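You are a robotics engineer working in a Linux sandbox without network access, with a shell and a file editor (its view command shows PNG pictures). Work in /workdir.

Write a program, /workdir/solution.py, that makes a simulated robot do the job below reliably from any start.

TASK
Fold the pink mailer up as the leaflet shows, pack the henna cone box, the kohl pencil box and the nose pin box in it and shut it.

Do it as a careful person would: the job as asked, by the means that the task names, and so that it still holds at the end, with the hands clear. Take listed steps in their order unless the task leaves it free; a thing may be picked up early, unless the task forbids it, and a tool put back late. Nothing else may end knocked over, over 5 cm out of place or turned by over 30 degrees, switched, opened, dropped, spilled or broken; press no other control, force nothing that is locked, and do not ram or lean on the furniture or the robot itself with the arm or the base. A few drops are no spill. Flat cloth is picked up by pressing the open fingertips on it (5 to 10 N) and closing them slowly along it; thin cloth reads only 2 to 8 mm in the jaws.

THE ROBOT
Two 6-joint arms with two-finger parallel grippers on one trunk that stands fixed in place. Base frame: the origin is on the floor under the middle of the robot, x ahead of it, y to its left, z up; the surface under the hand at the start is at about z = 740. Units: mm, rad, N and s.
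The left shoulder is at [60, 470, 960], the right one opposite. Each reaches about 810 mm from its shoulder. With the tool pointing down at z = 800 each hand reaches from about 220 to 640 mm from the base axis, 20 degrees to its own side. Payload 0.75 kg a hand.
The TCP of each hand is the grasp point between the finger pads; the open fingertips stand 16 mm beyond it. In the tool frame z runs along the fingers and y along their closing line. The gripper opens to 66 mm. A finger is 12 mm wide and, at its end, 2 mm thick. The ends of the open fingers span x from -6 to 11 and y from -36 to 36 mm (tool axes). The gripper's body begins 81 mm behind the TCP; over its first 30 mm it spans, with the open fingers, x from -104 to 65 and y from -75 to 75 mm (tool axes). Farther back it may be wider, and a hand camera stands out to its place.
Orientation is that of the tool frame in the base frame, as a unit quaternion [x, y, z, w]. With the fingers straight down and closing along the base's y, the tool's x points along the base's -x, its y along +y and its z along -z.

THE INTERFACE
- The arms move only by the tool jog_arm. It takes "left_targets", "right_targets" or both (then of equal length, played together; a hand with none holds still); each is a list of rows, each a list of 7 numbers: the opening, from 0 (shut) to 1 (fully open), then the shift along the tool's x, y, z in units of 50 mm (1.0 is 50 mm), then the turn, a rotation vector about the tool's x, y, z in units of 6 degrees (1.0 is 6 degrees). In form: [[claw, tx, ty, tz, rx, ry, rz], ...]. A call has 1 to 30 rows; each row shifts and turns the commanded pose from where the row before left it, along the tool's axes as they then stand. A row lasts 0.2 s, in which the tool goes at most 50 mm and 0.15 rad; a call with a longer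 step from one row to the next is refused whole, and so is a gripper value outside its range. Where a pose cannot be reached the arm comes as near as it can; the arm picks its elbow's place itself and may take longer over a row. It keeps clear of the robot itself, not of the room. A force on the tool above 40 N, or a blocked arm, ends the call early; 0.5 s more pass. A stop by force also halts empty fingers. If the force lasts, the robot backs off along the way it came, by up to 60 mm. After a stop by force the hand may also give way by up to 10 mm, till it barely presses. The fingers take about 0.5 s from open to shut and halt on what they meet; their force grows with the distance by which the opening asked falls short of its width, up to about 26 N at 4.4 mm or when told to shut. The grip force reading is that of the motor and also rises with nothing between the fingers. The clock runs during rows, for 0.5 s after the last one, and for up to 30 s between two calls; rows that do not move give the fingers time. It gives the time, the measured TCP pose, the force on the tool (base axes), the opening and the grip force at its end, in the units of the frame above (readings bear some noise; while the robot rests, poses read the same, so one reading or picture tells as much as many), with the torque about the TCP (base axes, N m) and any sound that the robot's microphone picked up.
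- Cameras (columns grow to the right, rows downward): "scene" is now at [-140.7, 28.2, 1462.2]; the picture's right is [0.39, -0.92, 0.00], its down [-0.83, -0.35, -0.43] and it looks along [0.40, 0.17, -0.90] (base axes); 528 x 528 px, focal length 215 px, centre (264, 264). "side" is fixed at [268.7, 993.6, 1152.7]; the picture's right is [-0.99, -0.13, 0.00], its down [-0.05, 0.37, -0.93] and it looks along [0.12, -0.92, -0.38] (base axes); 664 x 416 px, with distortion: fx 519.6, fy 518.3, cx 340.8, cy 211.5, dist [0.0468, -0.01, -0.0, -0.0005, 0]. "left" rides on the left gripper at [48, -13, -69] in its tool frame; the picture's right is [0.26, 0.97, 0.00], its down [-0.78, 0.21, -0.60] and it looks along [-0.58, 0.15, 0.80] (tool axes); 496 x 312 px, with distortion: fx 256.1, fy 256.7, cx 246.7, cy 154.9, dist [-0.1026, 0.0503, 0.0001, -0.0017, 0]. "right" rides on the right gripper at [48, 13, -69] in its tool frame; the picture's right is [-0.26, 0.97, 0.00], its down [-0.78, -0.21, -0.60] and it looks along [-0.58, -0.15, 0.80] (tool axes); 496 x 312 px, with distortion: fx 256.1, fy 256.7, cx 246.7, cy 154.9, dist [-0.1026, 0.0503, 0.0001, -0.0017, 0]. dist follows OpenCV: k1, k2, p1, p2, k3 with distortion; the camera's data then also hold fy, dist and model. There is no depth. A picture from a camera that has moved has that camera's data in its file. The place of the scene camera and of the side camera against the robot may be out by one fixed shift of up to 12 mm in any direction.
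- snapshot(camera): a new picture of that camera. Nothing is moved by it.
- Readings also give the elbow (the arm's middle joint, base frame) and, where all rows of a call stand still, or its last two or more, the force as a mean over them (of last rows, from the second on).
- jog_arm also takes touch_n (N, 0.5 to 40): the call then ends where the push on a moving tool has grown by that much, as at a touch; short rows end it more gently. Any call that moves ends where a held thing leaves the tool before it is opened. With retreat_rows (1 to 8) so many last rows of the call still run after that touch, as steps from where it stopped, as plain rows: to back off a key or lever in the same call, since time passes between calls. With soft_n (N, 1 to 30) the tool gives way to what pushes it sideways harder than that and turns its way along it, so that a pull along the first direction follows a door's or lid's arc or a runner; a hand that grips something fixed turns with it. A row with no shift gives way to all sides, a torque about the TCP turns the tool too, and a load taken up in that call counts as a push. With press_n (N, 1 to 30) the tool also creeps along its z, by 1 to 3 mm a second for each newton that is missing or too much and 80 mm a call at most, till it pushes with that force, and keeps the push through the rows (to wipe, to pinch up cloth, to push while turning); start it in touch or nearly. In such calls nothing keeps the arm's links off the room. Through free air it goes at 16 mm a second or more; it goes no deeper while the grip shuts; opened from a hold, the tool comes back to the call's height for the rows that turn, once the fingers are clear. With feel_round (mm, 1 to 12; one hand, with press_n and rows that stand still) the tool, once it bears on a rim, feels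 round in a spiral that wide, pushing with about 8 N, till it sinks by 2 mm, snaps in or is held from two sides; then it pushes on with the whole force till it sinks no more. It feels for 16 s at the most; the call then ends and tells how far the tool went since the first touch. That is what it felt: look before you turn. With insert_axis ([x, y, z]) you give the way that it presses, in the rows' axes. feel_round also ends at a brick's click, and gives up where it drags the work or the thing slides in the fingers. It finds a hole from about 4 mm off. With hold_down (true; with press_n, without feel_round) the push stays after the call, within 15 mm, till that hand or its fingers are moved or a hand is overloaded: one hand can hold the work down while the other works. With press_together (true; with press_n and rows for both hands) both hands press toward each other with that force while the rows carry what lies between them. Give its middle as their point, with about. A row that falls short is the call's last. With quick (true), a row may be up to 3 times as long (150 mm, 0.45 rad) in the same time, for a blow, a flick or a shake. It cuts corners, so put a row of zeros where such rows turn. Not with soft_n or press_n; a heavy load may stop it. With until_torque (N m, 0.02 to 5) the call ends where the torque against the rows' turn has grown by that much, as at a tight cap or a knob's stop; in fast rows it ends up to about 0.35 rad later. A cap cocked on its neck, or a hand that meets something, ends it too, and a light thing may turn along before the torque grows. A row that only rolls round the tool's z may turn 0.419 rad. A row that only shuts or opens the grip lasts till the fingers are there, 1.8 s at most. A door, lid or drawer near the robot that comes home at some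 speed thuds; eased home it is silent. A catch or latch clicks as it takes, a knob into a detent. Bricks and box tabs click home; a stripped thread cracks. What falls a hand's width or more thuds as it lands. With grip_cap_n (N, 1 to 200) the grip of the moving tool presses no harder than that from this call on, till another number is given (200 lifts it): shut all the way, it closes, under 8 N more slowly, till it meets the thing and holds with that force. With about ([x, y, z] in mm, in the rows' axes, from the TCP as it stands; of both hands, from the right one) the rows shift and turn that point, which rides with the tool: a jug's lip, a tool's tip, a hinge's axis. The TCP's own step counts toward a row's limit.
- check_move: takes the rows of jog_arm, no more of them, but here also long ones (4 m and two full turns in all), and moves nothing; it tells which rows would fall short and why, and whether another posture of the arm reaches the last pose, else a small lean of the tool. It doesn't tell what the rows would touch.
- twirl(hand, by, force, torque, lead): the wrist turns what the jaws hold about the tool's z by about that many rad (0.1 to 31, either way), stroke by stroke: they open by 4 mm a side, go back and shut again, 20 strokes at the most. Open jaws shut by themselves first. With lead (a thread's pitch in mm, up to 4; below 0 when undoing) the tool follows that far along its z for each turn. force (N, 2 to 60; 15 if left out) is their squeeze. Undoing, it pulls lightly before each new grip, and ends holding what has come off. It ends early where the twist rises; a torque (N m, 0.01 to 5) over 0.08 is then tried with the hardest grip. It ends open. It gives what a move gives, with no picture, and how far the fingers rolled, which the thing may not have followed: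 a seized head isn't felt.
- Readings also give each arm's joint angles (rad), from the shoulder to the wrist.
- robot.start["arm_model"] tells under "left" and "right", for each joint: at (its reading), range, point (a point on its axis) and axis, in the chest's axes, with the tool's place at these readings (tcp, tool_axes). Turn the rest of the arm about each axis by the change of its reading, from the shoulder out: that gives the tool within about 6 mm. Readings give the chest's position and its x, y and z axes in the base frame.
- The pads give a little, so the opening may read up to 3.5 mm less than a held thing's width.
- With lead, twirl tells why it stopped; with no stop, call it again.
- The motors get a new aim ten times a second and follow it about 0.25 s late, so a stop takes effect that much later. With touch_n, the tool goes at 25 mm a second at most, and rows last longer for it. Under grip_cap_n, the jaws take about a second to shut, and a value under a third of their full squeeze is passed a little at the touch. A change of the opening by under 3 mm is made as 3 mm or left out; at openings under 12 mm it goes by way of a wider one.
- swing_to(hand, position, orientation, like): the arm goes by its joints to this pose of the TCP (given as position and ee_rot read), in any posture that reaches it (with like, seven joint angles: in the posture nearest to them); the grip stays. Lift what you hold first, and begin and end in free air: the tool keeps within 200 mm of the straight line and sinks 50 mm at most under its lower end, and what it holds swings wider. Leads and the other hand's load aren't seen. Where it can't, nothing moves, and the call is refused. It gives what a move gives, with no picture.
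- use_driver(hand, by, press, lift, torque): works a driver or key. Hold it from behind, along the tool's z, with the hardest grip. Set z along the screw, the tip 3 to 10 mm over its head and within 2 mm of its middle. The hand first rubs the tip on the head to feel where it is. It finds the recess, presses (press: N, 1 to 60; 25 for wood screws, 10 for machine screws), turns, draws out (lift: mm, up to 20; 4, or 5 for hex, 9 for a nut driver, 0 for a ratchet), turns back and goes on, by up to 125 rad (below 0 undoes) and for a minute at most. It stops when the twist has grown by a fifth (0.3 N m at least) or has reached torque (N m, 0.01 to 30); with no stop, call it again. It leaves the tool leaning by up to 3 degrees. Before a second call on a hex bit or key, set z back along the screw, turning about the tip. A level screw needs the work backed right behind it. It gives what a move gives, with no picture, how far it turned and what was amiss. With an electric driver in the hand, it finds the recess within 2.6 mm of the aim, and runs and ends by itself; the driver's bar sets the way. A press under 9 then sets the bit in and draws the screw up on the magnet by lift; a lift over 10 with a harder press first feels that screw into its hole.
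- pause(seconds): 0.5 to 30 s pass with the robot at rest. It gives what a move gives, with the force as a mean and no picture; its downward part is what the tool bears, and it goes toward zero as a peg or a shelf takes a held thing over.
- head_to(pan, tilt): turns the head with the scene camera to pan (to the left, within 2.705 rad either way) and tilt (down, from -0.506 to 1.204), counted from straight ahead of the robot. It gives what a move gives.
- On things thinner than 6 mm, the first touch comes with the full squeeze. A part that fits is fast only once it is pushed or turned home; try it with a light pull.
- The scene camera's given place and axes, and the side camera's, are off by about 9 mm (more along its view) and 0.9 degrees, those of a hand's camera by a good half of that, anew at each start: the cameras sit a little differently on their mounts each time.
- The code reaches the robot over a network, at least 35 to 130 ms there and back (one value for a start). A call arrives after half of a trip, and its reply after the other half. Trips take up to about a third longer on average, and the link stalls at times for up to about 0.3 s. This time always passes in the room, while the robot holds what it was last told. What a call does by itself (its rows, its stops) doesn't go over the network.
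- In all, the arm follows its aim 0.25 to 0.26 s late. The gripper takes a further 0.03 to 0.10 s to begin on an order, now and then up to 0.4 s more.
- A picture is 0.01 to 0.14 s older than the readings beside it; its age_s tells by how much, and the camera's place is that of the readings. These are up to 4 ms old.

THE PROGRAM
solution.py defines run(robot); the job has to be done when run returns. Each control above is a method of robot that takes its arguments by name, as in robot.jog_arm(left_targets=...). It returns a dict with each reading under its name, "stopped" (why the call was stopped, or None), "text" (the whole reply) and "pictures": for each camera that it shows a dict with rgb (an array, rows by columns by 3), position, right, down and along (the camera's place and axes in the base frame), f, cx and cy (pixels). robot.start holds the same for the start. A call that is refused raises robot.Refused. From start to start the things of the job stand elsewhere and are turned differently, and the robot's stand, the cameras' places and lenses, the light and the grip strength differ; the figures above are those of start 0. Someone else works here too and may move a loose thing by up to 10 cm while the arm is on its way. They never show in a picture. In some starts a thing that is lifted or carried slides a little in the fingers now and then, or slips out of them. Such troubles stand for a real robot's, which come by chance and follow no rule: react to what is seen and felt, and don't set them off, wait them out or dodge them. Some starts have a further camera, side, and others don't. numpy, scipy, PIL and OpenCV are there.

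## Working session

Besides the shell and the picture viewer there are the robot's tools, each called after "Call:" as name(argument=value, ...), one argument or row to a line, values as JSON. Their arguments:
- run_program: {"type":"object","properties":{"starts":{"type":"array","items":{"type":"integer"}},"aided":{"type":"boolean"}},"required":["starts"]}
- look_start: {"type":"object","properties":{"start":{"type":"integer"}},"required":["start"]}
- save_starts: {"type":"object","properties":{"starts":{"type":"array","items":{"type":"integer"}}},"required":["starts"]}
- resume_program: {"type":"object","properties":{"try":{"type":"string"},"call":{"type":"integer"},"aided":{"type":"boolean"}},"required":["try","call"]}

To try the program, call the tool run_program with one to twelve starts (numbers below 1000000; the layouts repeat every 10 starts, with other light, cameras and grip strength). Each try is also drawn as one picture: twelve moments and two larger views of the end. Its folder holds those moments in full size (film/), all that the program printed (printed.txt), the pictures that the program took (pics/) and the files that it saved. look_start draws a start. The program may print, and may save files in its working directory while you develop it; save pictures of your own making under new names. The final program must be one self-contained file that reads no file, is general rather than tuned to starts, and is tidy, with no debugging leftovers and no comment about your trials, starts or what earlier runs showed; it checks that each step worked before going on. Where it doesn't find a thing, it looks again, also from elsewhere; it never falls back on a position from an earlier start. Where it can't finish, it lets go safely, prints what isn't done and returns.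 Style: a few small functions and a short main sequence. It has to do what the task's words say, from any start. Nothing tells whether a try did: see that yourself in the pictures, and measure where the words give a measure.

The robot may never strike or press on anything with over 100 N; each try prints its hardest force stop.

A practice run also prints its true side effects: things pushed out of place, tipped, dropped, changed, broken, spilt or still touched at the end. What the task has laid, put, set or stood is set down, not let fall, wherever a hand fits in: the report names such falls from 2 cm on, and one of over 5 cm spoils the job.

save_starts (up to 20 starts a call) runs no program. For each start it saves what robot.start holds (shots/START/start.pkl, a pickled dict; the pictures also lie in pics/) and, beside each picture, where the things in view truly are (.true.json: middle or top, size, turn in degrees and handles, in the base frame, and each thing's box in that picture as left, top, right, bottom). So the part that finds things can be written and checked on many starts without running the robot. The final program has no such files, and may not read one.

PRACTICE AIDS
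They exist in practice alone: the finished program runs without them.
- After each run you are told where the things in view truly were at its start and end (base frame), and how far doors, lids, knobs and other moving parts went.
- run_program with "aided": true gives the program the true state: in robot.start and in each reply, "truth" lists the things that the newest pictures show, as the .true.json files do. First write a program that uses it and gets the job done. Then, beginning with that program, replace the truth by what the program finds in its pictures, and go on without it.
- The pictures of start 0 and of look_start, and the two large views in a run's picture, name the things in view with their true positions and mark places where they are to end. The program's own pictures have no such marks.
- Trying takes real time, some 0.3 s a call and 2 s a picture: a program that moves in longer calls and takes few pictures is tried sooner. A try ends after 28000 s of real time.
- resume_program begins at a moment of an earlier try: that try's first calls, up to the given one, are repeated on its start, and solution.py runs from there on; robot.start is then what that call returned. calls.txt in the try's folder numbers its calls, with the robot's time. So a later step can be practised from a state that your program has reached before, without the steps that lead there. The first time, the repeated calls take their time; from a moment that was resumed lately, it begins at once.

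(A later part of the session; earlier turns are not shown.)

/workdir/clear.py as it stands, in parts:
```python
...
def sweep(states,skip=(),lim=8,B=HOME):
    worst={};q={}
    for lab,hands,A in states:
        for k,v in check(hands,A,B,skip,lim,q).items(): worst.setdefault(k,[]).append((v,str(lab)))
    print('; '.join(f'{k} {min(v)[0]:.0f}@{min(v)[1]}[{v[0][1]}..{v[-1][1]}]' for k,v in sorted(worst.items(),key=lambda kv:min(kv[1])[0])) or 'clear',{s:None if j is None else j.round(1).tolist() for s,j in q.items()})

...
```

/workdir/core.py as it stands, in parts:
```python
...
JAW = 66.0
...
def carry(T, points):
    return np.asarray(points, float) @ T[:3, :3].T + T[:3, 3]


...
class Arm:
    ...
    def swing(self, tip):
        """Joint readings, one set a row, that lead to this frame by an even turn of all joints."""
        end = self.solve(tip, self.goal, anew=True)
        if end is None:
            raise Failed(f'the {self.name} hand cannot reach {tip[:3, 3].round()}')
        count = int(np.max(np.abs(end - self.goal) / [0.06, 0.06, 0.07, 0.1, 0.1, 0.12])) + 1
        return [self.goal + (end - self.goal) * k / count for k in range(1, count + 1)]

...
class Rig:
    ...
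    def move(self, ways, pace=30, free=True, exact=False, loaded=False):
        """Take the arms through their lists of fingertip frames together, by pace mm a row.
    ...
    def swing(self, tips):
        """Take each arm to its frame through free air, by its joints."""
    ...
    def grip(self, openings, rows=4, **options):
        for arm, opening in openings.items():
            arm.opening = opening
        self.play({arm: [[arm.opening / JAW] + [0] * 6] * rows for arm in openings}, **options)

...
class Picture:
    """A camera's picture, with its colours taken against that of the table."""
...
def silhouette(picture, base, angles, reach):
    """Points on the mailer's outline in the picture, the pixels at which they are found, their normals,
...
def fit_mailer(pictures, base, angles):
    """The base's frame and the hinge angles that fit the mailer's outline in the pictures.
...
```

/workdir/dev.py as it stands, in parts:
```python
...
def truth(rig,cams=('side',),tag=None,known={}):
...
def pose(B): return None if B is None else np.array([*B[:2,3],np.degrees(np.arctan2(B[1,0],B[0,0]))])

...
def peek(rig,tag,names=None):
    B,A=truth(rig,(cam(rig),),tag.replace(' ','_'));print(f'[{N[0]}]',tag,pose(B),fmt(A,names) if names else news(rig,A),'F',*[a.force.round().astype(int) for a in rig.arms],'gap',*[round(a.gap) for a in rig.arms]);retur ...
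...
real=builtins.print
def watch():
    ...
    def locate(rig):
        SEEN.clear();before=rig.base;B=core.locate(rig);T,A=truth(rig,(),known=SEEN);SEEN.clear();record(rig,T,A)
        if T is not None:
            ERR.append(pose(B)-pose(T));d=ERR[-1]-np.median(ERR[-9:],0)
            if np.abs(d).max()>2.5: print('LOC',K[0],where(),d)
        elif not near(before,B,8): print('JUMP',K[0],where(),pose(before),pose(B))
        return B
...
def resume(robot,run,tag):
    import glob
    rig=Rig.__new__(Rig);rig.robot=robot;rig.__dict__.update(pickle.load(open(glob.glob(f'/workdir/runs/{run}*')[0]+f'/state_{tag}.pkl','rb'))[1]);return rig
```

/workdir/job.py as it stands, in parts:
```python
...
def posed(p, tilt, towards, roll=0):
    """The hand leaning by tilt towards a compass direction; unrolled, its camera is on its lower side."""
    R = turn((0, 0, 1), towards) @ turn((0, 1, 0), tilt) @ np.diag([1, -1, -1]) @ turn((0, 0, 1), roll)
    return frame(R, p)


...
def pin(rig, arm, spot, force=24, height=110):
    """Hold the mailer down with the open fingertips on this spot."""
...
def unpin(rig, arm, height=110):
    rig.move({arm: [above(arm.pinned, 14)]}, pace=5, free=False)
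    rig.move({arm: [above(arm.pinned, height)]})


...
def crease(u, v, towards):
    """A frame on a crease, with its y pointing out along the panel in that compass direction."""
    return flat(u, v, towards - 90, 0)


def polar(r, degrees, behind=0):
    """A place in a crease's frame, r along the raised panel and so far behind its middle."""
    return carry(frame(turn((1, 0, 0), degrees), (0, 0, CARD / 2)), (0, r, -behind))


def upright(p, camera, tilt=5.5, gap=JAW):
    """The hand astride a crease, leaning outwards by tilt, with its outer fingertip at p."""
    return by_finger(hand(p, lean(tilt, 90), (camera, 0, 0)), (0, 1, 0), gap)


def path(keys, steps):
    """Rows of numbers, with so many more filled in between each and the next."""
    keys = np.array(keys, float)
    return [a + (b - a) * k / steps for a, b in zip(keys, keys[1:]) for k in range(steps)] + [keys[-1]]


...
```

```bash
cd /workdir && sed -n 350,466p core.py; cat clear.py; cat lo.sh rs.py vl.py vw.py
```

```text
                                     orientation=Rotation.from_matrix(tool[:3, :3]).as_quat().tolist()))
        arm.lose_command()
        arm.command, arm.load = q, np.zeros(6)

    def swing(self, tips):
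        """Take each arm to its frame through free air, by its joints."""
        rows = {}
        for arm, way in {arm: arm.swing(tip) for arm, tip in tips.items()}.items():
            arm.load = np.zeros(6)
            for q in way:
                self.step(rows, {arm: q})
        self.play(rows)
        for arm in tips:
            arm.learn()

    def grip(self, openings, rows=4, **options):
        for arm, opening in openings.items():
            arm.opening = opening
        self.play({arm: [[arm.opening / JAW] + [0] * 6] * rows for arm in openings}, **options)

    def look(self, arm=None):
        """A picture from the camera of this arm, or else of the scene; its place is as calibrated."""
        name = arm.name if arm else 'scene'
        reply = self.robot.snapshot(camera=name)
        picture = Picture(reply['pictures'][name], self.whites.get(name))
        self.whites[name] = picture.white
        if arm and arm.mount is not None:
            picture.place = arm.tool(arm.q) @ arm.mount
        elif not arm and self.head is not None:
            picture.place = self.head
        self.seen(name, reply, picture)  # dbg
        return picture


def hand(p, point=(0, 0, -1), camera=(-1, 0, 0)):
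    """Fingertip frame at p, pointing that way, with the camera towards that side."""
    z = unit(point)
    y = unit(np.cross(z, camera))
    return frame(np.array([np.cross(y, z), y, z]).T, p)


# ---------------------------------------------------------------- pictures

class Picture:
    """A camera's picture, with its colours taken against that of the table."""

    def __init__(self, data, white=None):
        self.data, self.rgb = data, np.float32(data['rgb'])
        self.place = frame(squared([data['right'], data['down'], data['along']]), data['position'])
        self.white = self.table_colour() if white is None else white
        self.light = self.rgb.mean(2)
        self.hsv = cv2.cvtColor(self.rgb / self.white, cv2.COLOR_RGB2HSV)
        self.pink = np.clip(self.rgb / self.white @ np.float32([1, -1.6, 0.6]), 0, 0.4)
        self.lit = np.float32(cv2.blur(self.hsv[..., 2], (5, 5)) > 0.4)
        dark = cv2.morphologyEx(np.uint8(self.hsv[..., 2] < 0.33), cv2.MORPH_OPEN, np.ones((7, 7), np.uint8))
        self.clear = np.float32(cv2.erode(1 - dark, np.ones((7, 7), np.uint8), borderValue=0))

    def table_colour(self):
        at = self.pixels(list(itertools.product(range(240, 640, 8), range(-480, 480, 8), [TABLE])))
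        rgb = np.stack([sample(channel, at) for channel in self.rgb.transpose(2, 0, 1)], 1)
        rgb = rgb[rgb.min(1) > 0.55 * np.maximum(rgb.max(1), np.nanpercentile(rgb, 70))]
        pink = rgb @ (1, -1.6, 0.6) / rgb.sum(1)
        return np.median(rgb[pink < np.percentile(pink, 10) + 0.03], 0)

    def votes(self):
        """1 where the picture shows pink card, -1 where it shows the table, 0 where that cannot be told."""
        hue, saturation, _ = self.hsv.transpose(2, 0, 1)
        card = (self.pink > 0.13) & ((hue > 290) | (hue < 20))
        return self.lit * (np.float32(card) - ((self.pink < 0.11) & (saturation < 0.35)))

    def pixels(self, points, place=None):
        """Where points show in the picture; NaN far out of view."""
        place, d = self.place if place is None else place, self.data
        seen = (np.asarray(points, float) - place[:3, 3]) @ place[:3, :3]
        xy = seen[..., :2] / np.maximum(seen[..., 2:], 1e-3)
        xy[np.linalg.norm(xy, axis=-1) > 2.2] = np.nan
        x, y, (k1, k2, p1, p2, k3) = xy[..., 0], xy[..., 1], d.get('dist', np.zeros(5))
        r2 = x * x + y * y
        s = 1 + r2 * (k1 + r2 * (k2 + r2 * k3))
        return np.stack([d['f'] * (x * s + 2 * p1 * x * y + p2 * (r2 + 2 * x * x)) + d['cx'],
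                         d.get('fy', d['f']) * (y * s + p1 * (r2 + 2 * y * y) + 2 * p2 * x * y) + d['cy']], -1)

    def normals(self, points, along, outward, place=None):
        """Pixels of edge points, and the picture's directions across the edges, outwards."""
        at = self.pixels(points, place)
        tangent = self.pixels(points + 0.5 * along, place) - at
        normal = tangent[:, ::-1] * [1, -1] / (np.linalg.norm(tangent, axis=1, keepdims=True) + 1e-9)
        return at, normal * np.sign(((self.pixels(points + outward, place) - at) * normal).sum(1))[:, None]

    def on_level(self, pixel, z):
        """The point at the height z that shows at this pixel."""
        d = self.data
        lens = np.array([[d['f'], 0, d['cx']], [0, d.get('fy', d['f']), d['cy']], [0, 0, 1]])
        x, y = cv2.undistortPoints(np.float32([[pixel]]), lens, np.array(d.get('dist', [])))[0, 0]
        ray = self.place[:3, :3] @ (x, y, 1)
        return self.place[:3, 3] + ray * (z - self.place[2, 3]) / min(ray[2], -0.05)


def sample(image, pixels):
    at = np.nan_to_num(pixels, nan=-9) - 0.5
    return map_coordinates(image, [at[..., 1], at[..., 0]], order=1, cval=np.nan)


def steps_across(image, at, normal, reach, width, valid=None):
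    """Place and size of the largest fall of the image along each normal."""
    t = np.arange(-reach - width, reach + width + 0.01, 0.5)
    line, k = at[:, None] + t[:, None] * normal[:, None], int(4 * width)
    values = sample(image, line)
    if valid is not None:
        values[~(sample(valid, line) > 0.5)] = np.nan
    fall = np.nan_to_num(values[:, :-k] - values[:, k:])
    best, size = fall.argmax(1), fall.max(1)
    weight = np.clip(fall - 0.6 * size[:, None], 0, None) * (np.abs(np.arange(fall.shape[1]) - best[:, None]) <= k)
    shift = (weight * t[k // 2:-k // 2]).sum(1) / (weight.sum(1) + 1e-9)
    return at + shift[:, None] * normal, np.where((best > 0) & (best < fall.shape[1] - 1), size, 0)


from dev import *
from scipy.spatial import cKDTree
def _box(x,y,z,n=6):
    g=[np.linspace(a,b,max(2,int(abs(b-a)/n)+1)) for a,b in (x,y,z)]
    P=np.stack(np.meshgrid(*g,indexing='ij'),-1);m=np.zeros(P.shape[:3],bool);m[[0,-1]]=m[:,[0,-1]]=m[:,:,[0,-1]]=True
    return P[m]
import functools
@functools.cache
def hand_points(gap,side=1):
    out={}
    for s,n in ((1,'+'),(-1,'-')):
        f=[]
        for d in np.r_[0:70:2.5]:
            for x in np.linspace(-4.6-0.358*min(d,62),5+0.208*min(d,62),3+int(d/8)):
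                for y in (0,1+0.41*min(d,58)): f.append((x,s*(gap/2+y),-d))
        f=np.array(f);out['tip'+n]=f[f[:,2]>-9];out['fin'+n]=np.r_[f[f[:,2]<=-9],_box((-22,18),(s*gap/2,s*(gap/2+25)),(-88,-70))]
    out['rail']=_box((-22,16),(-76,76),(-113,-89))
    out['cam']=_box((20,61),(-13*side-12,-13*side+12),(-110,-87))
    out['d405']=_box((-119,-25),(-22,22),(-155,-112),9)
    out['body']=_box((-32,22),(-22,22),(-235,-113),9)
    return out
def panel_dist(P,name,A):
    T=folded(name,A);Q=carry(np.linalg.inv(T),P);poly=np.array(PANELS[name][3],float)
    a,b=poly,np.roll(poly,-1,0);d=b-a
    t=np.clip(((Q[:,None,:2]-a)*d).sum(2)/(d*d).sum(1),0,1);e=np.linalg.norm(Q[:,None,:2]-a-t[...,None]*d,axis=2).min(1)
    cr=d[:,0]*(Q[:,None,1]-a[:,1])-d[:,1]*(Q[:,None,0]-a[:,0]);ins=(cr>=0).all(1)|(cr<=0).all(1)
    return np.hypot(np.where(ins,0,e),np.maximum(np.abs(Q[:,2]-1.5)-1.5,0))
from job import *
_st=pickle.load(open('/workdir/shots/16/start.pkl','rb'))
ARMS={1:Arm('left',_st),-1:Arm('right',_st)}
W={1:1,-1:1}
def check(hands,A,B=HOME,skip=(),lim=10,q={}):
    """hands: {side:(tip frame in base, gap)} -> {what:clearance}"""
    out={};pts={}
    for s,(T,gap) in hands.items():
        n='LR'[s<0];arm=ARMS[s];hp={k:carry(T,v) for k,v in hand_points(gap,s).items()};pts[s]=np.concatenate(list(hp.values()))
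        j=arm.solve(T,q[s]) if q.get(s) is not None else arm.solve(T,arm.zero,anew=W[s])
        if j is None: out[n+' IK']=-99
        else:
            if q.get(s) is not None and np.abs(j-q[s]).max()>0.6: out[n+' jump']=-np.abs(j-q[s]).max()
            if abs(j[4])<0.2: out[n+' sing']=abs(j[4])
        q[s]=j
        for k,P in hp.items():
            Q=carry(np.linalg.inv(B),P)
            if k[:3] not in('tip','fin'): out[f'{n}{k}/table']=Q[:,2].min()
            elif Q[:,2].min()<0: out[f'{n}{k}/table']=Q[:,2].min()
            out[f'{n}{k}/plate']=np.hypot(np.maximum(P[:,0]-165,0),np.maximum(P[:,2]-835,0)).min()-12
            for name in PANELS:
                if np.linalg.norm(Q.mean(0)-carry(folded(name,A),(*np.mean(PANELS[name][3],0),0)))>210: continue
                key=f'{n}{k}/{short(name)}'
                if not any(x in key for x in skip): out[key]=panel_dist(Q,name,A).min()
    if len(pts)==2: out['hands']=cKDTree(pts[1]).query(pts[-1])[0].min()-25
    return {k:v for k,v in out.items() if v<lim}
def sweep(states,skip=(),lim=8,B=HOME):
    worst={};q={}
    for lab,hands,A in states:
        for k,v in check(hands,A,B,skip,lim,q).items(): worst.setdefault(k,[]).append((v,str(lab)))
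    print('; '.join(f'{k} {min(v)[0]:.0f}@{min(v)[1]}[{v[0][1]}..{v[-1][1]}]' for k,v in sorted(worst.items(),key=lambda kv:min(kv[1])[0])) or 'clear',{s:None if j is None else j.round(1).tolist() for s,j in q.items()})

def best(make,grid,A,skip=(),n=4,B=HOME,cap=25):
    res=[]
    for g in itertools.product(*grid):
        c=check(make(*g),A,B,skip,cap,{});k=min(c,key=c.get) if c else '';res.append((round(min(c.values(),default=cap),1),g,k))
    res.sort(key=lambda r:-r[0]);return ' | '.join(f'{r[0]} {r[1]} {r[2]}' for r in res[:n])
# usage: lo.sh rundir [grep pattern]
grep "${2:-.}" runs/$1*/log.txt | grep -v "^pin" | sed 's/  */ /g; s/\[ /[/g' | cut -c1-${3:-140}
import sys,glob,pickle
from core import *
run,tag=sys.argv[1:3]
d=glob.glob(f'runs/{run}*')[0]
C=[l.split() for l in open(d+'/calls.txt') if l[:1].isdigit()]
c=pickle.load(open(d+f'/state_{tag}.pkl','rb'))[0];print(d[5:],[l[0] for l in C if l[3]=='pause' and abs(float(l[1])-c)<0.11][-1:])
from dev import *
import glob,sys
for f in sorted(glob.glob(f'runs/{sys.argv[1]}*/view*.pkl'))[int(sys.argv[2])-1:int(sys.argv[3])]:
    v=pickle.load(open(f,'rb'));B=v['fit'][0]
    print(f[-7:-4],v['tag'][-22:],pose(v['B']),pose(B),fmt(v['A'],sys.argv[4] if len(sys.argv)>4 else None),*[f"{carry(np.linalg.inv(B),a['tip'][:3,3])}F{a['force'].round().astype(int)}" for a in v['arms']])
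import sys,glob,pickle,cv2,numpy as np
from montage import montage
ims=[];lab=[]
for a in sys.argv[2:]:
    r,k=a.split(':');v=pickle.load(open(glob.glob(f'runs/{r}*/view{int(k):03d}.pkl')[0],'rb'))
    for i,p in enumerate(v['pics']):
        im=cv2.imdecode(p['data']['rgb'],1)[:,:,::-1]
        ims.append(cv2.resize(im[160:368,99:429],(496,312),interpolation=cv2.INTER_CUBIC) if i==0 else im);lab.append(a+' '+v['tag'] if i==0 else '')
montage(ims,'v/a.png',3,float(sys.argv[1]),lab)
```

```bash
cd /workdir && cat > t16.py <<'E'
from clear import *
for pn in (posed((-5,60,3),40,-80,180),posed((0,60,3),45,-70,180),posed((5,70,3),45,-60,180)):
  P=(HOME@pn,66)
  for cam in (1,-1):
    M=HOME@crease(-78,94.9,90)
    print('ear',cam,end=' ');sweep([(a,{1:(M@upright(polar(52.8,a)+(0,5,0),cam),60),-1:P},{('front ear',1):a}) for a in (0,10,24)],skip=('tip',),lim=15)
    M=HOME@crease(-56.5,109,180)
    print('wall',cam,end=' ');sweep([(a,{1:(M@upright(polar(60.3,a)+(0,3,0),cam),60),-1:P},{('front ear',1):8,'front':a}) for a in (0,10,24,36)],skip=('tip',),lim=15)
E
python t16.py | cut -c1-330
```

```text
ear 1 Rfin+/base 2@0[0..24]; Rfin-/base 2@0[0..24]; Ld405/plate 9@0[0..0]; Lfin-/Lfe 9@0[0..24]; Rd405/base 9@0[0..24]; Rd405/Ro 9@0[0..24]; Rd405/table 12@0[0..24]; Lfin+/front 14@0[0..0]; Rd405/back 15@0[0..24] {1: [0.9, 0.5, 1.9, 0.1, 0.7, -2.3], -1: [0.9, 1.0, 1.2, 0.9, 0.7, 1.6]}
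wall 1 hands -5@0[0..36]; Rfin+/base 2@0[0..36]; Rfin-/base 2@0[0..36]; Lfin-/Lfe 6@0[0..36]; Rd405/base 9@0[0..36]; Rd405/Ro 9@0[0..36]; Lfin-/front 9@36[0..36]; Lfin+/Lfe 12@0[0..0]; Rd405/table 12@0[0..36]; Lfin+/Lo 14@0[0..0]; Lfin+/base 15@0[0..0]; Rd405/back 15@0[0..36] {1: [1.0, 0.5, 1.8, -0.1, 0.8, -0.5], -1: [0.9, 1.0, 
ear -1 Rfin+/base 2@0[0..24]; Rfin-/base 2@0[0..24]; Lfin+/Lfe 9@0[0..24]; Rd405/base 9@0[0..24]; Rd405/Ro 9@0[0..24]; Rd405/table 12@0[0..24]; Lfin+/Lo 14@0[0..0]; Lfin-/front 14@0[0..0]; hands 15@0[0..0]; Rd405/back 15@0[0..24] {1: [0.9, 0.5, 1.9, 0.1, 0.7, 0.9], -1: [0.9, 1.0, 1.2, 0.9, 0.7, 1.6]}
wall -1 Rfin+/base 2@0[0..36]; Rfin-/base 2@0[0..36]; Lfin+/Lfe 6@0[0..36]; Rd405/base 9@0[0..36]; Rd405/Ro 9@0[0..36]; Lfin+/front 10@36[0..36]; Lfin-/Lfe 11@0[0..0]; Rd405/table 12@0[0..36]; Lfin-/Lo 14@0[0..0]; Rd405/back 15@0[0..36] {1: [1.0, 0.5, 1.9, -0.1, 0.8, 2.7], -1: [0.9, 1.0, 1.2, 0.9, 0.7, 1.6]}
ear 1 Rd405/table -2@0[0..24]; Rtip+/table -0@0[0..24]; Rtip-/table -0@0[0..24]; Rfin+/base 1@0[0..24]; Rfin-/base 1@0[0..24]; Rd405/base 2@0[0..24]; Rd405/back 2@0[0..24]; Rd405/Ro 2@0[0..24]; Rd405/Rbe 3@0[0..24]; Ld405/plate 9@0[0..0]; Lfin-/Lfe 9@0[0..24]; Rfin+/back 10@0[0..24]; Lfin+/front 14@0[0..0] {1: [0.9, 0.5, 1.9, 0.
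wall 1 Rd405/table -2@0[0..36]; Rtip+/table -0@0[0..36]; Rtip-/table -0@0[0..36]; Rfin+/base 1@0[0..36]; Rfin-/base 1@0[0..36]; Rd405/base 2@0[0..36]; Rd405/back 2@0[0..36]; Rd405/Ro 2@0[0..36]; Rd405/Rbe 3@0[0..36]; Lfin-/Lfe 6@0[0..36]; Lfin-/front 9@36[0..36]; Rfin+/back 10@0[0..36]; Lfin+/Lfe 12@0[0..0]; Lfin+/Lo 14@0[0..0];
ear -1 Rd405/table -2@0[0..24]; Rtip+/table -0@0[0..24]; Rtip-/table -0@0[0..24]; Rfin+/base 1@0[0..24]; Rfin-/base 1@0[0..24]; Rd405/base 2@0[0..24]; Rd405/back 2@0[0..24]; Rd405/Ro 2@0[0..24]; Rd405/Rbe 3@0[0..24]; Lfin+/Lfe 9@0[0..24]; Rfin+/back 10@0[0..24]; Lfin+/Lo 14@0[0..0]; Lfin-/front 14@0[0..0] {1: [0.9, 0.5, 1.9, 0.1
wall -1 Rd405/table -2@0[0..36]; Rtip+/table -0@0[0..36]; Rtip-/table -0@0[0..36]; Rfin+/base 1@0[0..36]; Rfin-/base 1@0[0..36]; Rd405/base 2@0[0..36]; Rd405/back 2@0[0..36]; Rd405/Ro 2@0[0..36]; Rd405/Rbe 3@0[0..36]; Lfin+/Lfe 6@0[0..36]; Rfin+/back 10@0[0..36]; Lfin+/front 10@36[0..36]; Lfin-/Lfe 11@0[0..0]; Lfin-/Lo 14@0[0..0
ear 1 R IK -99@0[0..24]; Rd405/table -2@0[0..24]; Rtip+/table -0@0[0..24]; Rtip-/table -0@0[0..24]; Rfin+/base 1@0[0..24]; Rfin-/base 1@0[0..24]; Rd405/back 2@0[0..24]; Rd405/Rbe 6@0[0..24]; Rfin+/back 7@0[0..24]; Rd405/base 8@0[0..24]; Ld405/plate 9@0[0..0]; Lfin-/Lfe 9@0[0..24]; Rd405/lid 10@0[0..24]; Lfin+/front 14@0[0..0] {1
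wall 1 R IK -99@0[0..36]; Rd405/table -2@0[0..36]; Rtip+/table -0@0[0..36]; Rtip-/table -0@0[0..36]; Rfin+/base 1@0[0..36]; Rfin-/base 1@0[0..36]; Rd405/back 2@0[0..36]; Lfin-/Lfe 6@0[0..36]; Rd405/Rbe 6@0[0..36]; Rfin+/back 7@0[0..36]; Rd405/base 8@0[0..36]; Lfin-/front 9@36[0..36]; Rd405/lid 10@0[0..36]; Lfin+/Lfe 12@0[0..0]; 
ear -1 R IK -99@0[0..24]; Rd405/table -2@0[0..24]; Rtip+/table -0@0[0..24]; Rtip-/table -0@0[0..24]; Rfin+/base 1@0[0..24]; Rfin-/base 1@0[0..24]; Rd405/back 2@0[0..24]; Rd405/Rbe 6@0[0..24]; Rfin+/back 7@0[0..24]; Rd405/base 8@0[0..24]; Lfin+/Lfe 9@0[0..24]; Rd405/lid 10@0[0..24]; Lfin+/Lo 14@0[0..0]; Lfin-/front 14@0[0..0] {1:
wall -1 R IK -99@0[0..36]; Rd405/table -2@0[0..36]; Rtip+/table -0@0[0..36]; Rtip-/table -0@0[0..36]; Rfin+/base 1@0[0..36]; Rfin-/base 1@0[0..36]; Rd405/back 2@0[0..36]; Lfin+/Lfe 6@0[0..36]; Rd405/Rbe 6@0[0..36]; Rfin+/back 7@0[0..36]; Rd405/base 8@0[0..36]; Lfin+/front 10@36[0..36]; Rd405/lid 10@0[0..36]; Lfin-/Lfe 11@0[0..0]
```

```bash
cd /workdir && ls runs/071_start24/*.jpg | tail -8; python vl.py 071_start24 60 70 "lid flap Rt Ro Ri B"; cat montage.py; for r in 072 073 074 075 076 077; do cut -c1-260 runs/$r*/printed.txt; done
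```

```text
runs/071_start24/s041_flap1_side.jpg
runs/071_start24/s042_flap3_side.jpg
runs/071_start24/s043_flap5_side.jpg
runs/071_start24/s044_flap7_side.jpg
runs/071_start24/s045_flap9_side.jpg
runs/071_start24/s046_flap11_side.jpg
runs/071_start24/s047_over_side.jpg
runs/071_start24/s048_failed_side.jpg
060 pack.pack_box [369.7  15.3  -1.4] [365.1  16.   -0.8] Rt=87 Ro=90 Ri=93 [-38.8 268.2 218.9]F[ 4 -3  1] [ -31.8 -273.9  219.8]F[3 2 0]
061 pack.pack_box.put_in [369.8  15.3  -1.3] [365.5  16.3  -0.5] lid=-52 Rt=87 Ri=93 [-37.9 269.3 219.1]F[ 3 -2  1] [-11.9   0.5 105.2]F[-4 -7 -1]
062 pack.pack_box [369.7  15.3  -1.4] [365.6  15.8  -0.6] Rt=87 Ro=90 Ri=93 [-38.7 269.8 219.1]F[ 4 -2  0] [ -33.4 -271.5  219.5]F[3 4 0]
063 shut.pin.approach [369.7  15.4  -1.4] [365.   17.1  -0.6] Rt=87 Ri=93 Ro=90 lid=-52 flap=-0 [-38.4 268.8 218.5]F[ 3 -3  0] [ -1.1 -92.4 121.2]F[1 1 2]
064 shut.pin [369.8  14.8  -1.5] [365.5  15.2  -0.8] Rt=89 Ro=90 Ri=92 lid=-52 [-39.8 270.5 218.5]F[ 3 -3  2] [ -3.5 -90.5  72.1]F[ 4  4 21]
065 shut.stands [368.9  14.2  -1.3] [364.9  13.3  -0.8] Rt=95 Ro=90 Ri=85 lid=-17 flap=-0 [ 89.7 122.  186.9]F[ 5 -2 -3] [ -3.1 -89.2  71.1]F[ 3  4 20]
066 shut.stands [369.   12.3  -1.2] [364.7  15.2  -0.8] Rt=95 Ro=90 Ri=85 lid=-17 flap=65 [ -9.1 108.6 205.6]F[ 1 -5 -2] [ -3.5 -91.9  70.5]F[ 0  3 26]
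067 shut.stands [321.8 -15.1  29.6] [367.9   5.1   2.8] Rt=95 Ri=85 Ro=90 flap=65 lid=-11 [ 52.4  68.2 181. ]F[-1  1 -3] [-15.3 -81.8  68.7]F[-3  1 22]
068 shut.stands [322.  -15.2  29.6] [365.4   7.6  12.1] Rt=95 Ri=85 Ro=90 lid=-23 flap=72 [ 24.1 278.1 221.5]F[ 4 -2  0] [-25.8 -81.2  69. ]F[-2  0 22]
069 shut.stands [322.4 -15.2  29.5] [364.3   6.7  13.5] Rt=95 Ri=85 Ro=90 lid=-23 flap=73 [ 29.9 275.7 220.5]F[ 4 -3  1] [-26.3 -79.9  69.1]F[-1  2 22]
070 shut.stands [322.6 -15.5  29.5] [318.  -14.4  30.1] Rt=95 Ri=84 Ro=90 lid=-23 flap=73 [157.5 250.7 219.9]F[ 3 -3  0] [  1.9 -74.1  68.6]F[-3  0 23]
import sys,cv2,numpy as np
def montage(files,out,cols,scale=1.0,labels=None):
    ims=[cv2.imread(f) if isinstance(f,str) else f for f in files]
    ims=[cv2.resize(i,None,fx=scale,fy=scale,interpolation=cv2.INTER_CUBIC if scale>1 else cv2.INTER_AREA) for i in ims]
    h=max(i.shape[0] for i in ims); w=max(i.shape[1] for i in ims)
    rows=(len(ims)+cols-1)//cols
    M=np.zeros((rows*h,cols*w,3),np.uint8)
    for k,i in enumerate(ims):
        r,c=divmod(k,cols); M[r*h:r*h+i.shape[0],c*w:c*w+i.shape[1]]=i
        lab=labels[k] if labels else (files[k].split('/')[-1] if isinstance(files[k],str) else str(k))
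        cv2.putText(M,lab,(c*w+3,r*h+14),0,0.45,(0,0,0),3);cv2.putText(M,lab,(c*w+3,r*h+14),0,0.45,(0,255,255),1)
    cv2.imwrite(out,M)
if __name__=='__main__':
    montage(sys.argv[4:],sys.argv[1],int(sys.argv[2]),float(sys.argv[3]))
7 0.0 g66 F-0,2 p66.3,7.5 | 1 0.0 g66 F-1,8 p66.8,0.8 | 3.9 -0.0 g36 F-9,9 p62.0,0.8 | 0.2 g30 F-8,-2 p61.8,0.1 | 1.0 g27 F-12,-3 p61.5,1.8 | 1.8 g27 F-10,-4 p61.7,2.3 | 4.2 g27 F-10,-5 p61.4,4.9 | 6.7 g27 F-10,-4 p61.0,8.2 | 9.0 g27 F-10,-4 p60.6,10.6 |
[369.6  11.6   0.3]
9 -0.0 g66 F1,2 p65.3,8.4 | 1 -0.0 g66 F-1,5 p65.7,0.7 | 8.4 0.0 g35 F-13,7 p61.8,0.8 | 0.1 g33 F-8,-1 p61.4,0.9 | 0.8 g31 F-9,-3 p61.8,1.4 | 2.1 g30 F-10,-3 p61.8,1.9 | 5.2 g24 F-10,-5 p59.3,5.7 | 7.3 g14 F-10,-4 p54.9,8.4 | 0.0 g10 F-0,-2 p36.9,20.6 |
[370.6  10.8   0.1]
11 0.0 g66 F1,1 p64.7,7.9 | 1 0.0 g66 F-1,6 p65.5,0.2 | 9.1 -0.0 g34 F-11,19 p62.4,0.8 | 0.7 g31 F-11,-1 p61.7,1.8 | 1.9 g27 F-13,-2 p61.6,2.2 | 2.1 g26 F-12,-3 p62.2,3.2 | 4.7 g21 F-11,-4 p60.0,5.5 | 7.0 g14 F-12,-4 p56.4,8.1 | 0.2 g0 F-0,-4 p30.7,20.2 |
[377.9   8.5  -1.2]
11 1 -0.0 g37 F-7,7 p61.8,0.3,5.1 x364 z741.0 R423 F3,25
 -0.0 g38 F-9,12 p62.0,0.3,5.1 x364 z741.0 R423 F15,28
 0.1 g27 F-22,10 p61.7,0.1,2.8 x364 z741.0 R422 F16,29
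 0.2 g26 F-18,-3 p61.7,1.0,3.6 x364 z741.0 R422 F15,29
 3.0 g26 F-19,-3 p62.0,3.6,6.2 x364 z741.0 R422 F14,29
 6.3 g26 F-18,-2 p61.8,7.5,10.0 x364 z741.0 R422 F14,28
 9.5 g26 F-18,-4 p61.3,10.8,13.3 x364 z741.0 R422 F14,29
 0.0 g20 F-0,-2 p30.3,28.0,30.6 x364 z741.0 R421 F12,30
 0.0 g0 F-2,-3 p18.3,33.1,33.1 x364 z741.0 R421 F12,30

11 1 -0.0 g40 F-6,6 p62.4,0.9,6.0 y1.1 Fy3 [ 1  1  1 -1 -1  1] [-10  -2 -13 -12  -5   3]
 -0.0 g38 F-8,12 p62.3,1.0,5.9 y0.7 Fy6 [ 1  1  1 -1 -1  1] [-12  -2 -13 -12  -5   3]
 0.1 g26 F-22,9 p62.3,0.1,2.8 y0.7 Fy18 [-1  1 -1  1  1 -1] [-43  -7 -31 -28 -20   2]
 0.3 g26 F-18,-2 p62.0,1.2,3.8 y-0.2 Fy7 [-1 -1 -1  1  1 -1] [-41 -59 -24 -33 -13   5]
 2.7 g26 F-19,-4 p61.8,3.6,6.2 y-0.3 Fy5 [-1 -1 -1  1  1 -1] [-43 -65 -22 -31 -13   1]
 6.1 g26 F-19,-4 p62.1,7.0,9.5 y0.1 Fy6 [-1 -1 -1  1  1 -1] [-44 -65 -25 -32 -12  -2]
 6.9 g26 F-18,-4 p62.0,7.4,10.0 y-0.0 Fy7 [-1 -1 -1  1  1 -1] [-45 -67 -24 -32 -13  -1]
 7.9 g26 F-18,-5 p61.8,9.4,11.9 y-0.3 Fy5 [-1 -1 -1  1  1 -1] [-45 -65 -25 -31 -12   0]
 9.7 g26 F-16,-3 p61.4,10.8,13.3 y-0.5 Fy5 [-1 -1 -1  1  1 -1] [-46 -64 -26 -31 -12   2]
 10.2 g26 F-17,-2 p61.2,11.8,14.3 y-0.9 Fy6 [-1 -1 -1  1  1 -1] [-47 -63 -27 -30  -9   1]
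 0.0 g11 F-1,-2 p25.4,27.9,29.4 y-1.1 Fy-0 [-1 -1 -1  1  1 -1] [ -2 -42 -13  -4   0   1]

4 5.5 0 0 0 0 20 : 1 -0.0 g47 F-4,11 p0.5| 6.3 g27 F-7,-4 p6.9| 8.3 g27 F-8,-4 p10.0| 0.0 g16 F-0,-2 p20.4|
7 5.5 0 0 0 0 45 : 1 -0.0 g44 F-10,9 p0.6| 4.8 g37 F-10,-4 p5.2| 8.6 g37 F-9,-5 p10.2| 0.0 g32 F-0,-2 p20.2|
Traceback (most recent call last):
  File "solution.py", line 31, in run
    trial(rig,rig.left,**k)
    ~~~~~^^^^^^^^^^^^^^^^^^
  File "solution.py", line 14, in trial
    rig.move({arm: [at(r + 3, 9)]});out=[]
    ~~~~~~~~^^^^^^^^^^^^^^^^^^^^^^^
  File "/workdir/core.py", line 300, in move
    self.step(rows, {arm: arm.follow(between(here[arm], there[arm], t)) for arm in ways}, min(48, 1.5 * pace))
                          ~~~~~~~~~~^^^^^^^^^^^^^^^^^^^^^^^^^^^^^^^^^^^
  File "/workdir/core.py", line 178, in follow
    raise Failed(f'the {self.name} hand cannot reach {tip[:3, 3].round()}')
core.Failed: the left hand cannot reach [278.  31. 801.]
7 5.5 0 0 -8 0 35 : 1 -0.0 g36 F-8,6 p1.3| 0.2 g17 F0,-2 p14.2|
7 5.5 18 0 0 0 20 : -11 0.1 g51 F-11,22 p0.5| 8.7 g34 F-8,-4 p9.7| 11.9 g31 F-10,-5 p13.1| 12.6 g31 F-10,-5 p14.1|
7 5.5 0 1 0 0 20 : 0 0.9 g38 F-8,13 p0.4| 6.9 g34 F-12,0 p6.3| 9.4 g33 F-12,1 p9.8| 11.6 g33 F-12,-0 p12.3| 13.1 g33 F-11,1 p14.5|
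7 11 0 0 0 0 70 : -1 1.1 g44 F-7,8 p1.0| 8.1 g39 F-7,-5 p8.3| 11.3 g34 F-8,-5 p12.0| 13.2 g32 F-9,-4 p14.3|
7 5.5 0 1 0 0 20 : 0 -0.0 g38 F-10,15 p0.4| 5.6 g31 F-12,1 p7.5| 8.3 g31 F-13,0 p9.7| 10.3 g31 F-14,2 p12.3| 0.0 g16 F-3,1 p16.1|
7 5.5 18 0 0 0 20 : -8 -0.0 g42 F-13,21 p1.0| 8.8 g29 F-9,-5 p9.6| 11.0 g27 F-7,-5 p12.1| 0.0 g14 F-1,-3 p21.1|
```

```bash
cd /workdir && cat > solution.py <<'E'
import sys; sys.path.insert(0,'/workdir')
import dev, job
from dev import *
from job import *
def trial(rig,arm,place,r,camera,hinge,angles,squeeze=7,off=2,tilt=5.5,down=0,pace=1.5):
    M=job.locate(rig)@place
    def at(v, w): return M @ upright((0, v, w), camera,tilt)
    def st(): 
        B,A=truth(rig,('left',))
        return f"{A.get('front')}/{A.get(('front ear',1))} g{arm.gap:.0f} F{arm.force[2]:.0f}|"
    rig.grip({arm: JAW}, rows=2, grip_cap_n=200)
    rig.swing({arm: at(r + 3, 75)})
    rig.move({arm: [at(r + 3, 9)]});out=[]
    for w in range(1, -12, -1):
        rig.move({arm: [at(r + 3, w)]}, pace=2, free=False)
        if arm.force[2] > 4.5+down:
            break
    rig.grip({arm: 0}, rows=3, grip_cap_n=squeeze);out+=[w,st()]
    rig.move({arm: [at(r + off, 2)]}, pace=1.5, free=False)
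    for a in angles:
        rig.move({arm: [at(*polar(r, a)[1:] + (off, 0.5))]}, pace=pace, free=False);out+=[st()]
    rig.grip({arm: JAW}, rows=3, grip_cap_n=200)
    rig.move({arm: [at(r + 3, 75)]})
    real(hinge,':',*out,st())
def run(robot):
    dev.watch(); rig=resume(robot,'072','pin')
    L,R=rig.arms
    unpin(rig,R,20)
    pin(rig,R,posed((-5,60,3),38,-80,180),26,20)
    trial(rig,L,crease(-78,94.9,90),52.8,-1,'ear',(9,15,21),squeeze=4,off=6)
    trial(rig,L,crease(-56.5,109,180),60.3,-1,'wall',(6,12,18,24,30),squeeze=6,off=4)
    rig.peek('end')
E
python montage.py v/a.png 2 0.75 runs/071_start24/s02[3-6]*.jpg
```

```text
(no output)
```

Call:
resume_program(
  try="072_start23",
  call=176,
  aided=true,
)

```text
start 23: the program ran to its end; ended at 333 s after 59 calls; force stops 0; side effects: eid box is still touched; picture: runs/078_start23/film.png
truly, at the start (base frame, mm): pink mailer middle [340.0, -124.0, 741.0], turned -73.0 degrees; henna cone box middle [592.0, 347.0, 749.0], turned 103.0 degrees; pink mailer inside top [344.0, -123.0, 743.0], turned -73.0 degrees; kohl pencil box middle [602.0, -350.0, 748.0], turned -88.0 degrees; nose pin box middle [503.0, -296.0, 749.0], turned 0.0 degrees; pink mailer right inner wall middle [400.0, -314.0, 741.0], turned to 0.0 degrees (shut 90.0, open 0.0); scrap tray middle [423.0, -470.0, 751.0], turned -90.0 degrees; pink mailer right wall top middle [389.0, -281.0, 741.0], turned to 0.0 degrees (shut 90.0, open 0.0); pierced copper dome middle [543.0, -500.0, 769.0], turned 90.0 degrees; pink mailer right outer wall middle [379.0, -248.0, 741.0], turned to -0.0 degrees (shut 90.0, open 0.0); pink mailer right back ear middle [459.0, -212.0, 741.0], turned to 0.0 degrees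 (shut 90.0, open 0.0); pink mailer left back ear middle [386.0, 16.0, 741.0], turned to 0.0 degrees (shut 90.0, open 0.0); pink mailer left outer wall middle [301.0, 0.0, 741.0], turned to -0.0 degrees (shut 90.0, open 0.0); pink mailer left wall top middle [290.0, 33.0, 741.0], turned to 0.0 degrees (shut 90.0, open 0.0); pink mailer left inner wall middle [280.0, 66.0, 741.0], turned to 0.0 degrees (shut 90.0, open 0.0); pink mailer left lid wing middle [473.0, 34.0, 741.0], turned to 0.0 degrees (shut 90.0, open 0.0)
truly, at the end (base frame, mm): pink mailer middle [367.0, 8.0, 741.0], turned -91.0 degrees; henna cone box middle [592.0, 347.0, 749.0], turned 103.0 degrees; pink mailer inside top [371.0, 8.0, 743.0], turned -91.0 degrees; kohl pencil box middle [602.0, -350.0, 748.0], turned -88.0 degrees; nose pin box middle [329.0, -414.0, 749.0], turned -4.0 degrees; pink mailer left outer wall middle [369.0, 138.0, 742.0], turned to 0.0 degrees (shut 90.0, open 0.0); pink mailer left front ear middle [282.0, 129.0, 744.0], turned to 3.6 degrees (shut 90.0, open 0.0); pink mailer front wall middle [279.0, 9.0, 742.0], turned to 1.1 degrees (shut 90.0, open 0.0); pink mailer back wall middle [455.0, 6.0, 742.0], turned to 0.0 degrees (shut 90.0, open 0.0); pink mailer left back ear middle [456.0, 126.0, 742.0], turned to 0.0 degrees (shut 90.0, open 0.0); pink mailer left wall top middle [370.0, 173.0, 742.0], turned to 0.2 degrees (shut 90.0, open 0.0); pink mailer left inner wall middle [371.0, 207.0, 742.0], turned to -0.0 degrees (shut 90.0, open 0.0); pink mailer right outer wall middle [364.0, -122.0, 742.0], turned to 0.1 degrees (shut 90.0, open 0.0); pink mailer right front ear middle [278.0, -111.0, 742.0], turned to 0.0 degrees (shut 90.0, open 0.0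); pink mailer lid middle [541.0, 4.0, 742.0], turned to -0.0 degrees (shut 90.0, open 0.0); pink mailer right back ear middle [451.0, -114.0, 742.0], turned to 0.1 degrees (shut 90.0, open 0.0)
truly, parts that move: pink mailer right inner wall turns from 90 (shut) to 0 (open) degrees: 0 at the start, 0 to 0 on the way, 0 at the end; pink mailer right wall top turns from 90 (shut) to 0 (open) degrees: 0 at the start, 0 to 0.1 on the way, 0.1 at the end; pink mailer right outer wall turns from 90 (shut) to 0 (open) degrees: -0 at the start, -0 to 0.1 on the way, 0.1 at the end; pink mailer right back ear turns from 90 (shut) to 0 (open) degrees: 0 at the start, 0 to 0.1 on the way, 0.1 at the end; pink mailer left back ear turns from 90 (shut) to 0 (open) degrees: 0 at the start, 0 to 0 on the way, 0 at the end; pink mailer left outer wall turns from 90 (shut) to 0 (open) degrees: -0 at the start, -0 to -0 on the way, 0 at the end; pink mailer left wall top turns from 90 (shut) to 0 (open) degrees: 0 at the start, 0 to 0.2 on the way, 0.2 at the end; pink mailer left inner wall turns from 90 (shut) to 0 (open) degrees: 0 at the start, 0 to 0 on the way, -0 at the end
ear : 1 0.0/0.0 g63 F15| 0.0/6.6 g40 F-4| 0.0/13.1 g40 F-3| 0.0/17.8 g41 F-2| 0.0/1.9 g66 F-3|
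wall : -1 0.0/1.5 g43 F10| 1.4/2.8 g22 F-3| 7.7/2.6 g22 F-4| 12.9/3.1 g22 F-5| 17.3/3.6 g22 F-6| 1.1/3.6 g0 F-3| 1.1/3.6 g66 F-3|
```

View /workdir/v/a.png

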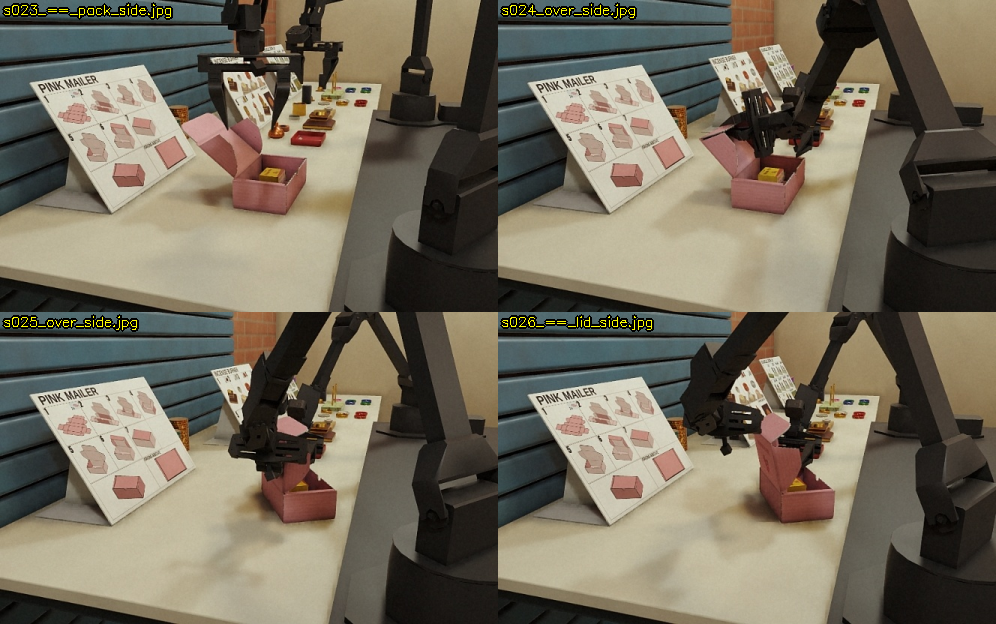

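```bash
cd /workdir
python vl.py 071_start24 63 68 "lid Rw Lw"; python vw.py 0.8 071_start24:66 071_start24:67; grep -n "def hold_top" -A8 job_065.py; grep -n "def sweep_lid" -A22 job_065.py
```

```text
063 shut.pin.approach [369.7  15.4  -1.4] [365.   17.1  -0.6] Rw=91 lid=-52 [-38.4 268.8 218.5]F[ 3 -3  0] [ -1.1 -92.4 121.2]F[1 1 2]
064 shut.pin [369.8  14.8  -1.5] [365.5  15.2  -0.8] Rw=91 lid=-52 [-39.8 270.5 218.5]F[ 3 -3  2] [ -3.5 -90.5  72.1]F[ 4  4 21]
065 shut.stands [368.9  14.2  -1.3] [364.9  13.3  -0.8] Rw=91 Lw=90 lid=-17 [ 89.7 122.  186.9]F[ 5 -2 -3] [ -3.1 -89.2  71.1]F[ 3  4 20]
066 shut.stands [369.   12.3  -1.2] [364.7  15.2  -0.8] Rw=91 Lw=90 lid=-17 [ -9.1 108.6 205.6]F[ 1 -5 -2] [ -3.5 -91.9  70.5]F[ 0  3 26]
067 shut.stands [321.8 -15.1  29.6] [367.9   5.1   2.8] Rw=91 lid=-11 Lw=90 [ 52.4  68.2 181. ]F[-1  1 -3] [-15.3 -81.8  68.7]F[-3  1 22]
068 shut.stands [322.  -15.2  29.6] [365.4   7.6  12.1] Rw=91 lid=-23 [ 24.1 278.1 221.5]F[ 4 -2  0] [-25.8 -81.2  69. ]F[-2  0 22]
```

View /workdir/v/a.png

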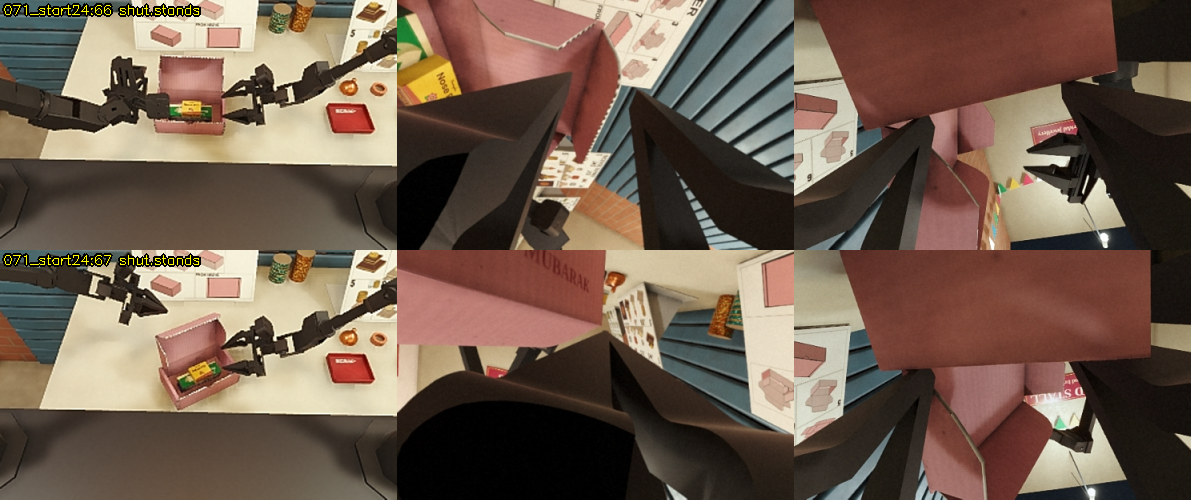

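```bash
cd /workdir && cat ev.py | head -30; cat > t16.py <<'E'
from dev import *
import glob
def load(run,k):
    v=pickle.load(open(glob.glob(f'runs/{run}*/view{k:03d}.pkl')[0],'rb'));P=[]
    for p in v['pics']:
        q=Picture({**p['data'],'rgb':cv2.imdecode(p['data']['rgb'],1)},p['white']);q.place=p['place'];P.append(q)
    return v,P
if __name__=='__main__':
  for k in (63,64,65,66):
    v,P=load('071_start24',k);t=v['arms'][1]['tip']
    for name,S in (('all',P),('R',P[2:])):
        B,A=fit_mailer(S,v['fit'][0],v['prior']);print(k,name,pose(B),carry(np.linalg.inv(B)@t,[(0,-33,0),(0,33,0)]).ravel(),len(silhouette(P[2],B,A,3)[0]),pose(v['B']))
E
python t16.py; sh lo.sh 071_start22 "box\|spot\|grip" 110 | tail -14;  sh lo.sh 071_start24 "box\|spot\|grip" 110 | tail -32 | head -16
```

```text
from dev import *
import glob,sys,time
def views(run):
    for f in sorted(glob.glob(f'runs/{run}*/view*.pkl')):
        v=pickle.load(open(f,'rb'));P=[]
        for p in v['pics']:
            q=Picture({**p['data'],'rgb':cv2.imdecode(p['data']['rgb'],1)},p['white']);q.place=p['place'];P.append(q)
        v['P']=P;v['k']=int(f[-7:-4]);yield v
def overlay(p,B,A,scene=False):
    im=p.data['rgb'][:,:,::-1].copy();z=3 if scene else 1
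    if scene: im=cv2.resize(im,None,fx=3,fy=3,interpolation=cv2.INTER_CUBIC)
    pts,found,n,_=silhouette(p,B,A,4)
    for a in p.pixels(pts): cv2.circle(im,tuple(np.int32(a*z)),1,(255,0,0),-1)
    return im[570:882,544:1040] if scene else im
if __name__=='__main__':
  rng=np.random.default_rng(0)
  for run in sys.argv[1:]:
    A={};B=None;out=[]
    for v in views(run):
        A.update(v['A']);T=v['B']
        g={h:(0 if abs(a)<2.5 else 90 if abs(a-90)<2.5 else a+rng.normal()*6) for h,a in A.items()}
        t=time.time();Bf,Af=fit_mailer(v['P'],T@flat(*rng.normal(size=3)*[5,5,2],0),g)
        e=pose(Bf)-pose(T);bad={short(h):round(Af[h]-A[h]) for h in A if abs(Af[h]-A[h])>6}
        out.append(f"{v['k']}{v['tag'].split('.')[-1][:7]} {e[0]:.1f},{e[1]:.1f},{e[2]:.1f}")
    print(run,' | '.join(out),time.time()-t)
63 all [365.   17.1  -0.6] [ 31.9 -92.2 121.2 -34.1 -92.7 121.2] 59 [369.7  15.4  -1.4]
63 R [366.1  18.    0.4] [ 29.1 -93.6 121.2 -36.9 -93.  121.2] 65 [369.7  15.4  -1.4]
64 all [365.5  15.2  -0.8] [ 29.5 -90.3  72.  -36.5 -90.8  72.2] 28 [369.8  14.8  -1.5]
64 R [359.3   1.2  -0.6] [ 35.2 -76.2  72.  -30.8 -76.6  72.2] 43 [369.8  14.8  -1.5]
65 all [364.8  13.1  -0.7] [ 29.8 -88.7  71.  -36.2 -89.2  71.1] 29 [368.9  14.2  -1.3]
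65 R [358.9   2.7  -2.5] [ 38.  -77.1  71.  -27.9 -79.7  71.1] 46 [368.9  14.2  -1.3]
66 all [364.7  15.3  -0.7] [ 29.3 -91.5  70.4 -36.7 -92.5  70.7] 29 [369.   12.3  -1.2]
66 R [365.1   8.6  -5.5] [ 35.9 -82.2  70.4 -29.8 -88.7  70.7] 43 [369.   12.3  -1.2]
spot nose pin box 1.0@[603.8 -109.3]
box nose [603.8 -109.3 120.3] err [-7.2 0.7] -2 tilt 4
spot nose pin box 3.8@[615.2 -102.3]
spot nose pin box 1.1@[603.7 -109.2]
box nose [603.7 -109.2 120.4] err [-7.3 0.8] -2 tilt 4
spot nose pin box 3.8@[614.4 -102.5]
spot nose pin box 1.0@[603.7 -109.1]
box nose [603.7 -109.1 120.3] err [-7.3 0.9] -2 tilt 4
spot nose pin box 3.6@[615.9 -101. ]
spot nose pin box 1.0@[603.8 -109.4]
box nose [603.8 -109.4 120.1] err [-7.2 0.6] -2 tilt 4
spot nose pin box 3.8@[614.2 -102.1]
Stopped: the nose pin box is in the way. Not done: laying it out, folding the front wall and the ears, folding
core.Failed: the nose pin box is in the way
box kohl [605.4 -298.2 -151.6] err [0.4 3.8] 1 tilt 0
spot kohl pencil box 0.8@[601. -302.]
grip 27.2 [0. 0. -1.]
spot kohl pencil box 1.5@[368.9 13. ]
box kohl [368.9 13. 91.5] err [-2.1 -4. ] 4 tilt 0
spot henna cone box 4.0@[562.8 337.5]
box henna [562.8 337.5 115.1] err [-1.2 3.5] 2 tilt 0
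spot henna cone box
spot henna cone box 3.8@[563.8 337.4]
box henna [563.8 337.4 115.3] err [-0.2 3.4] 2 tilt 0
spot henna cone box
spot henna cone box 3.9@[563.9 337.5]
box henna [563.9 337.5 114.8] err [-0.1 3.5] 2 tilt 0
spot henna cone box
spot henna cone box 3.8@[563.8 337.4]
box henna [563.8 337.4 115.1] err [-0.2 3.4] 2 tilt 0
```

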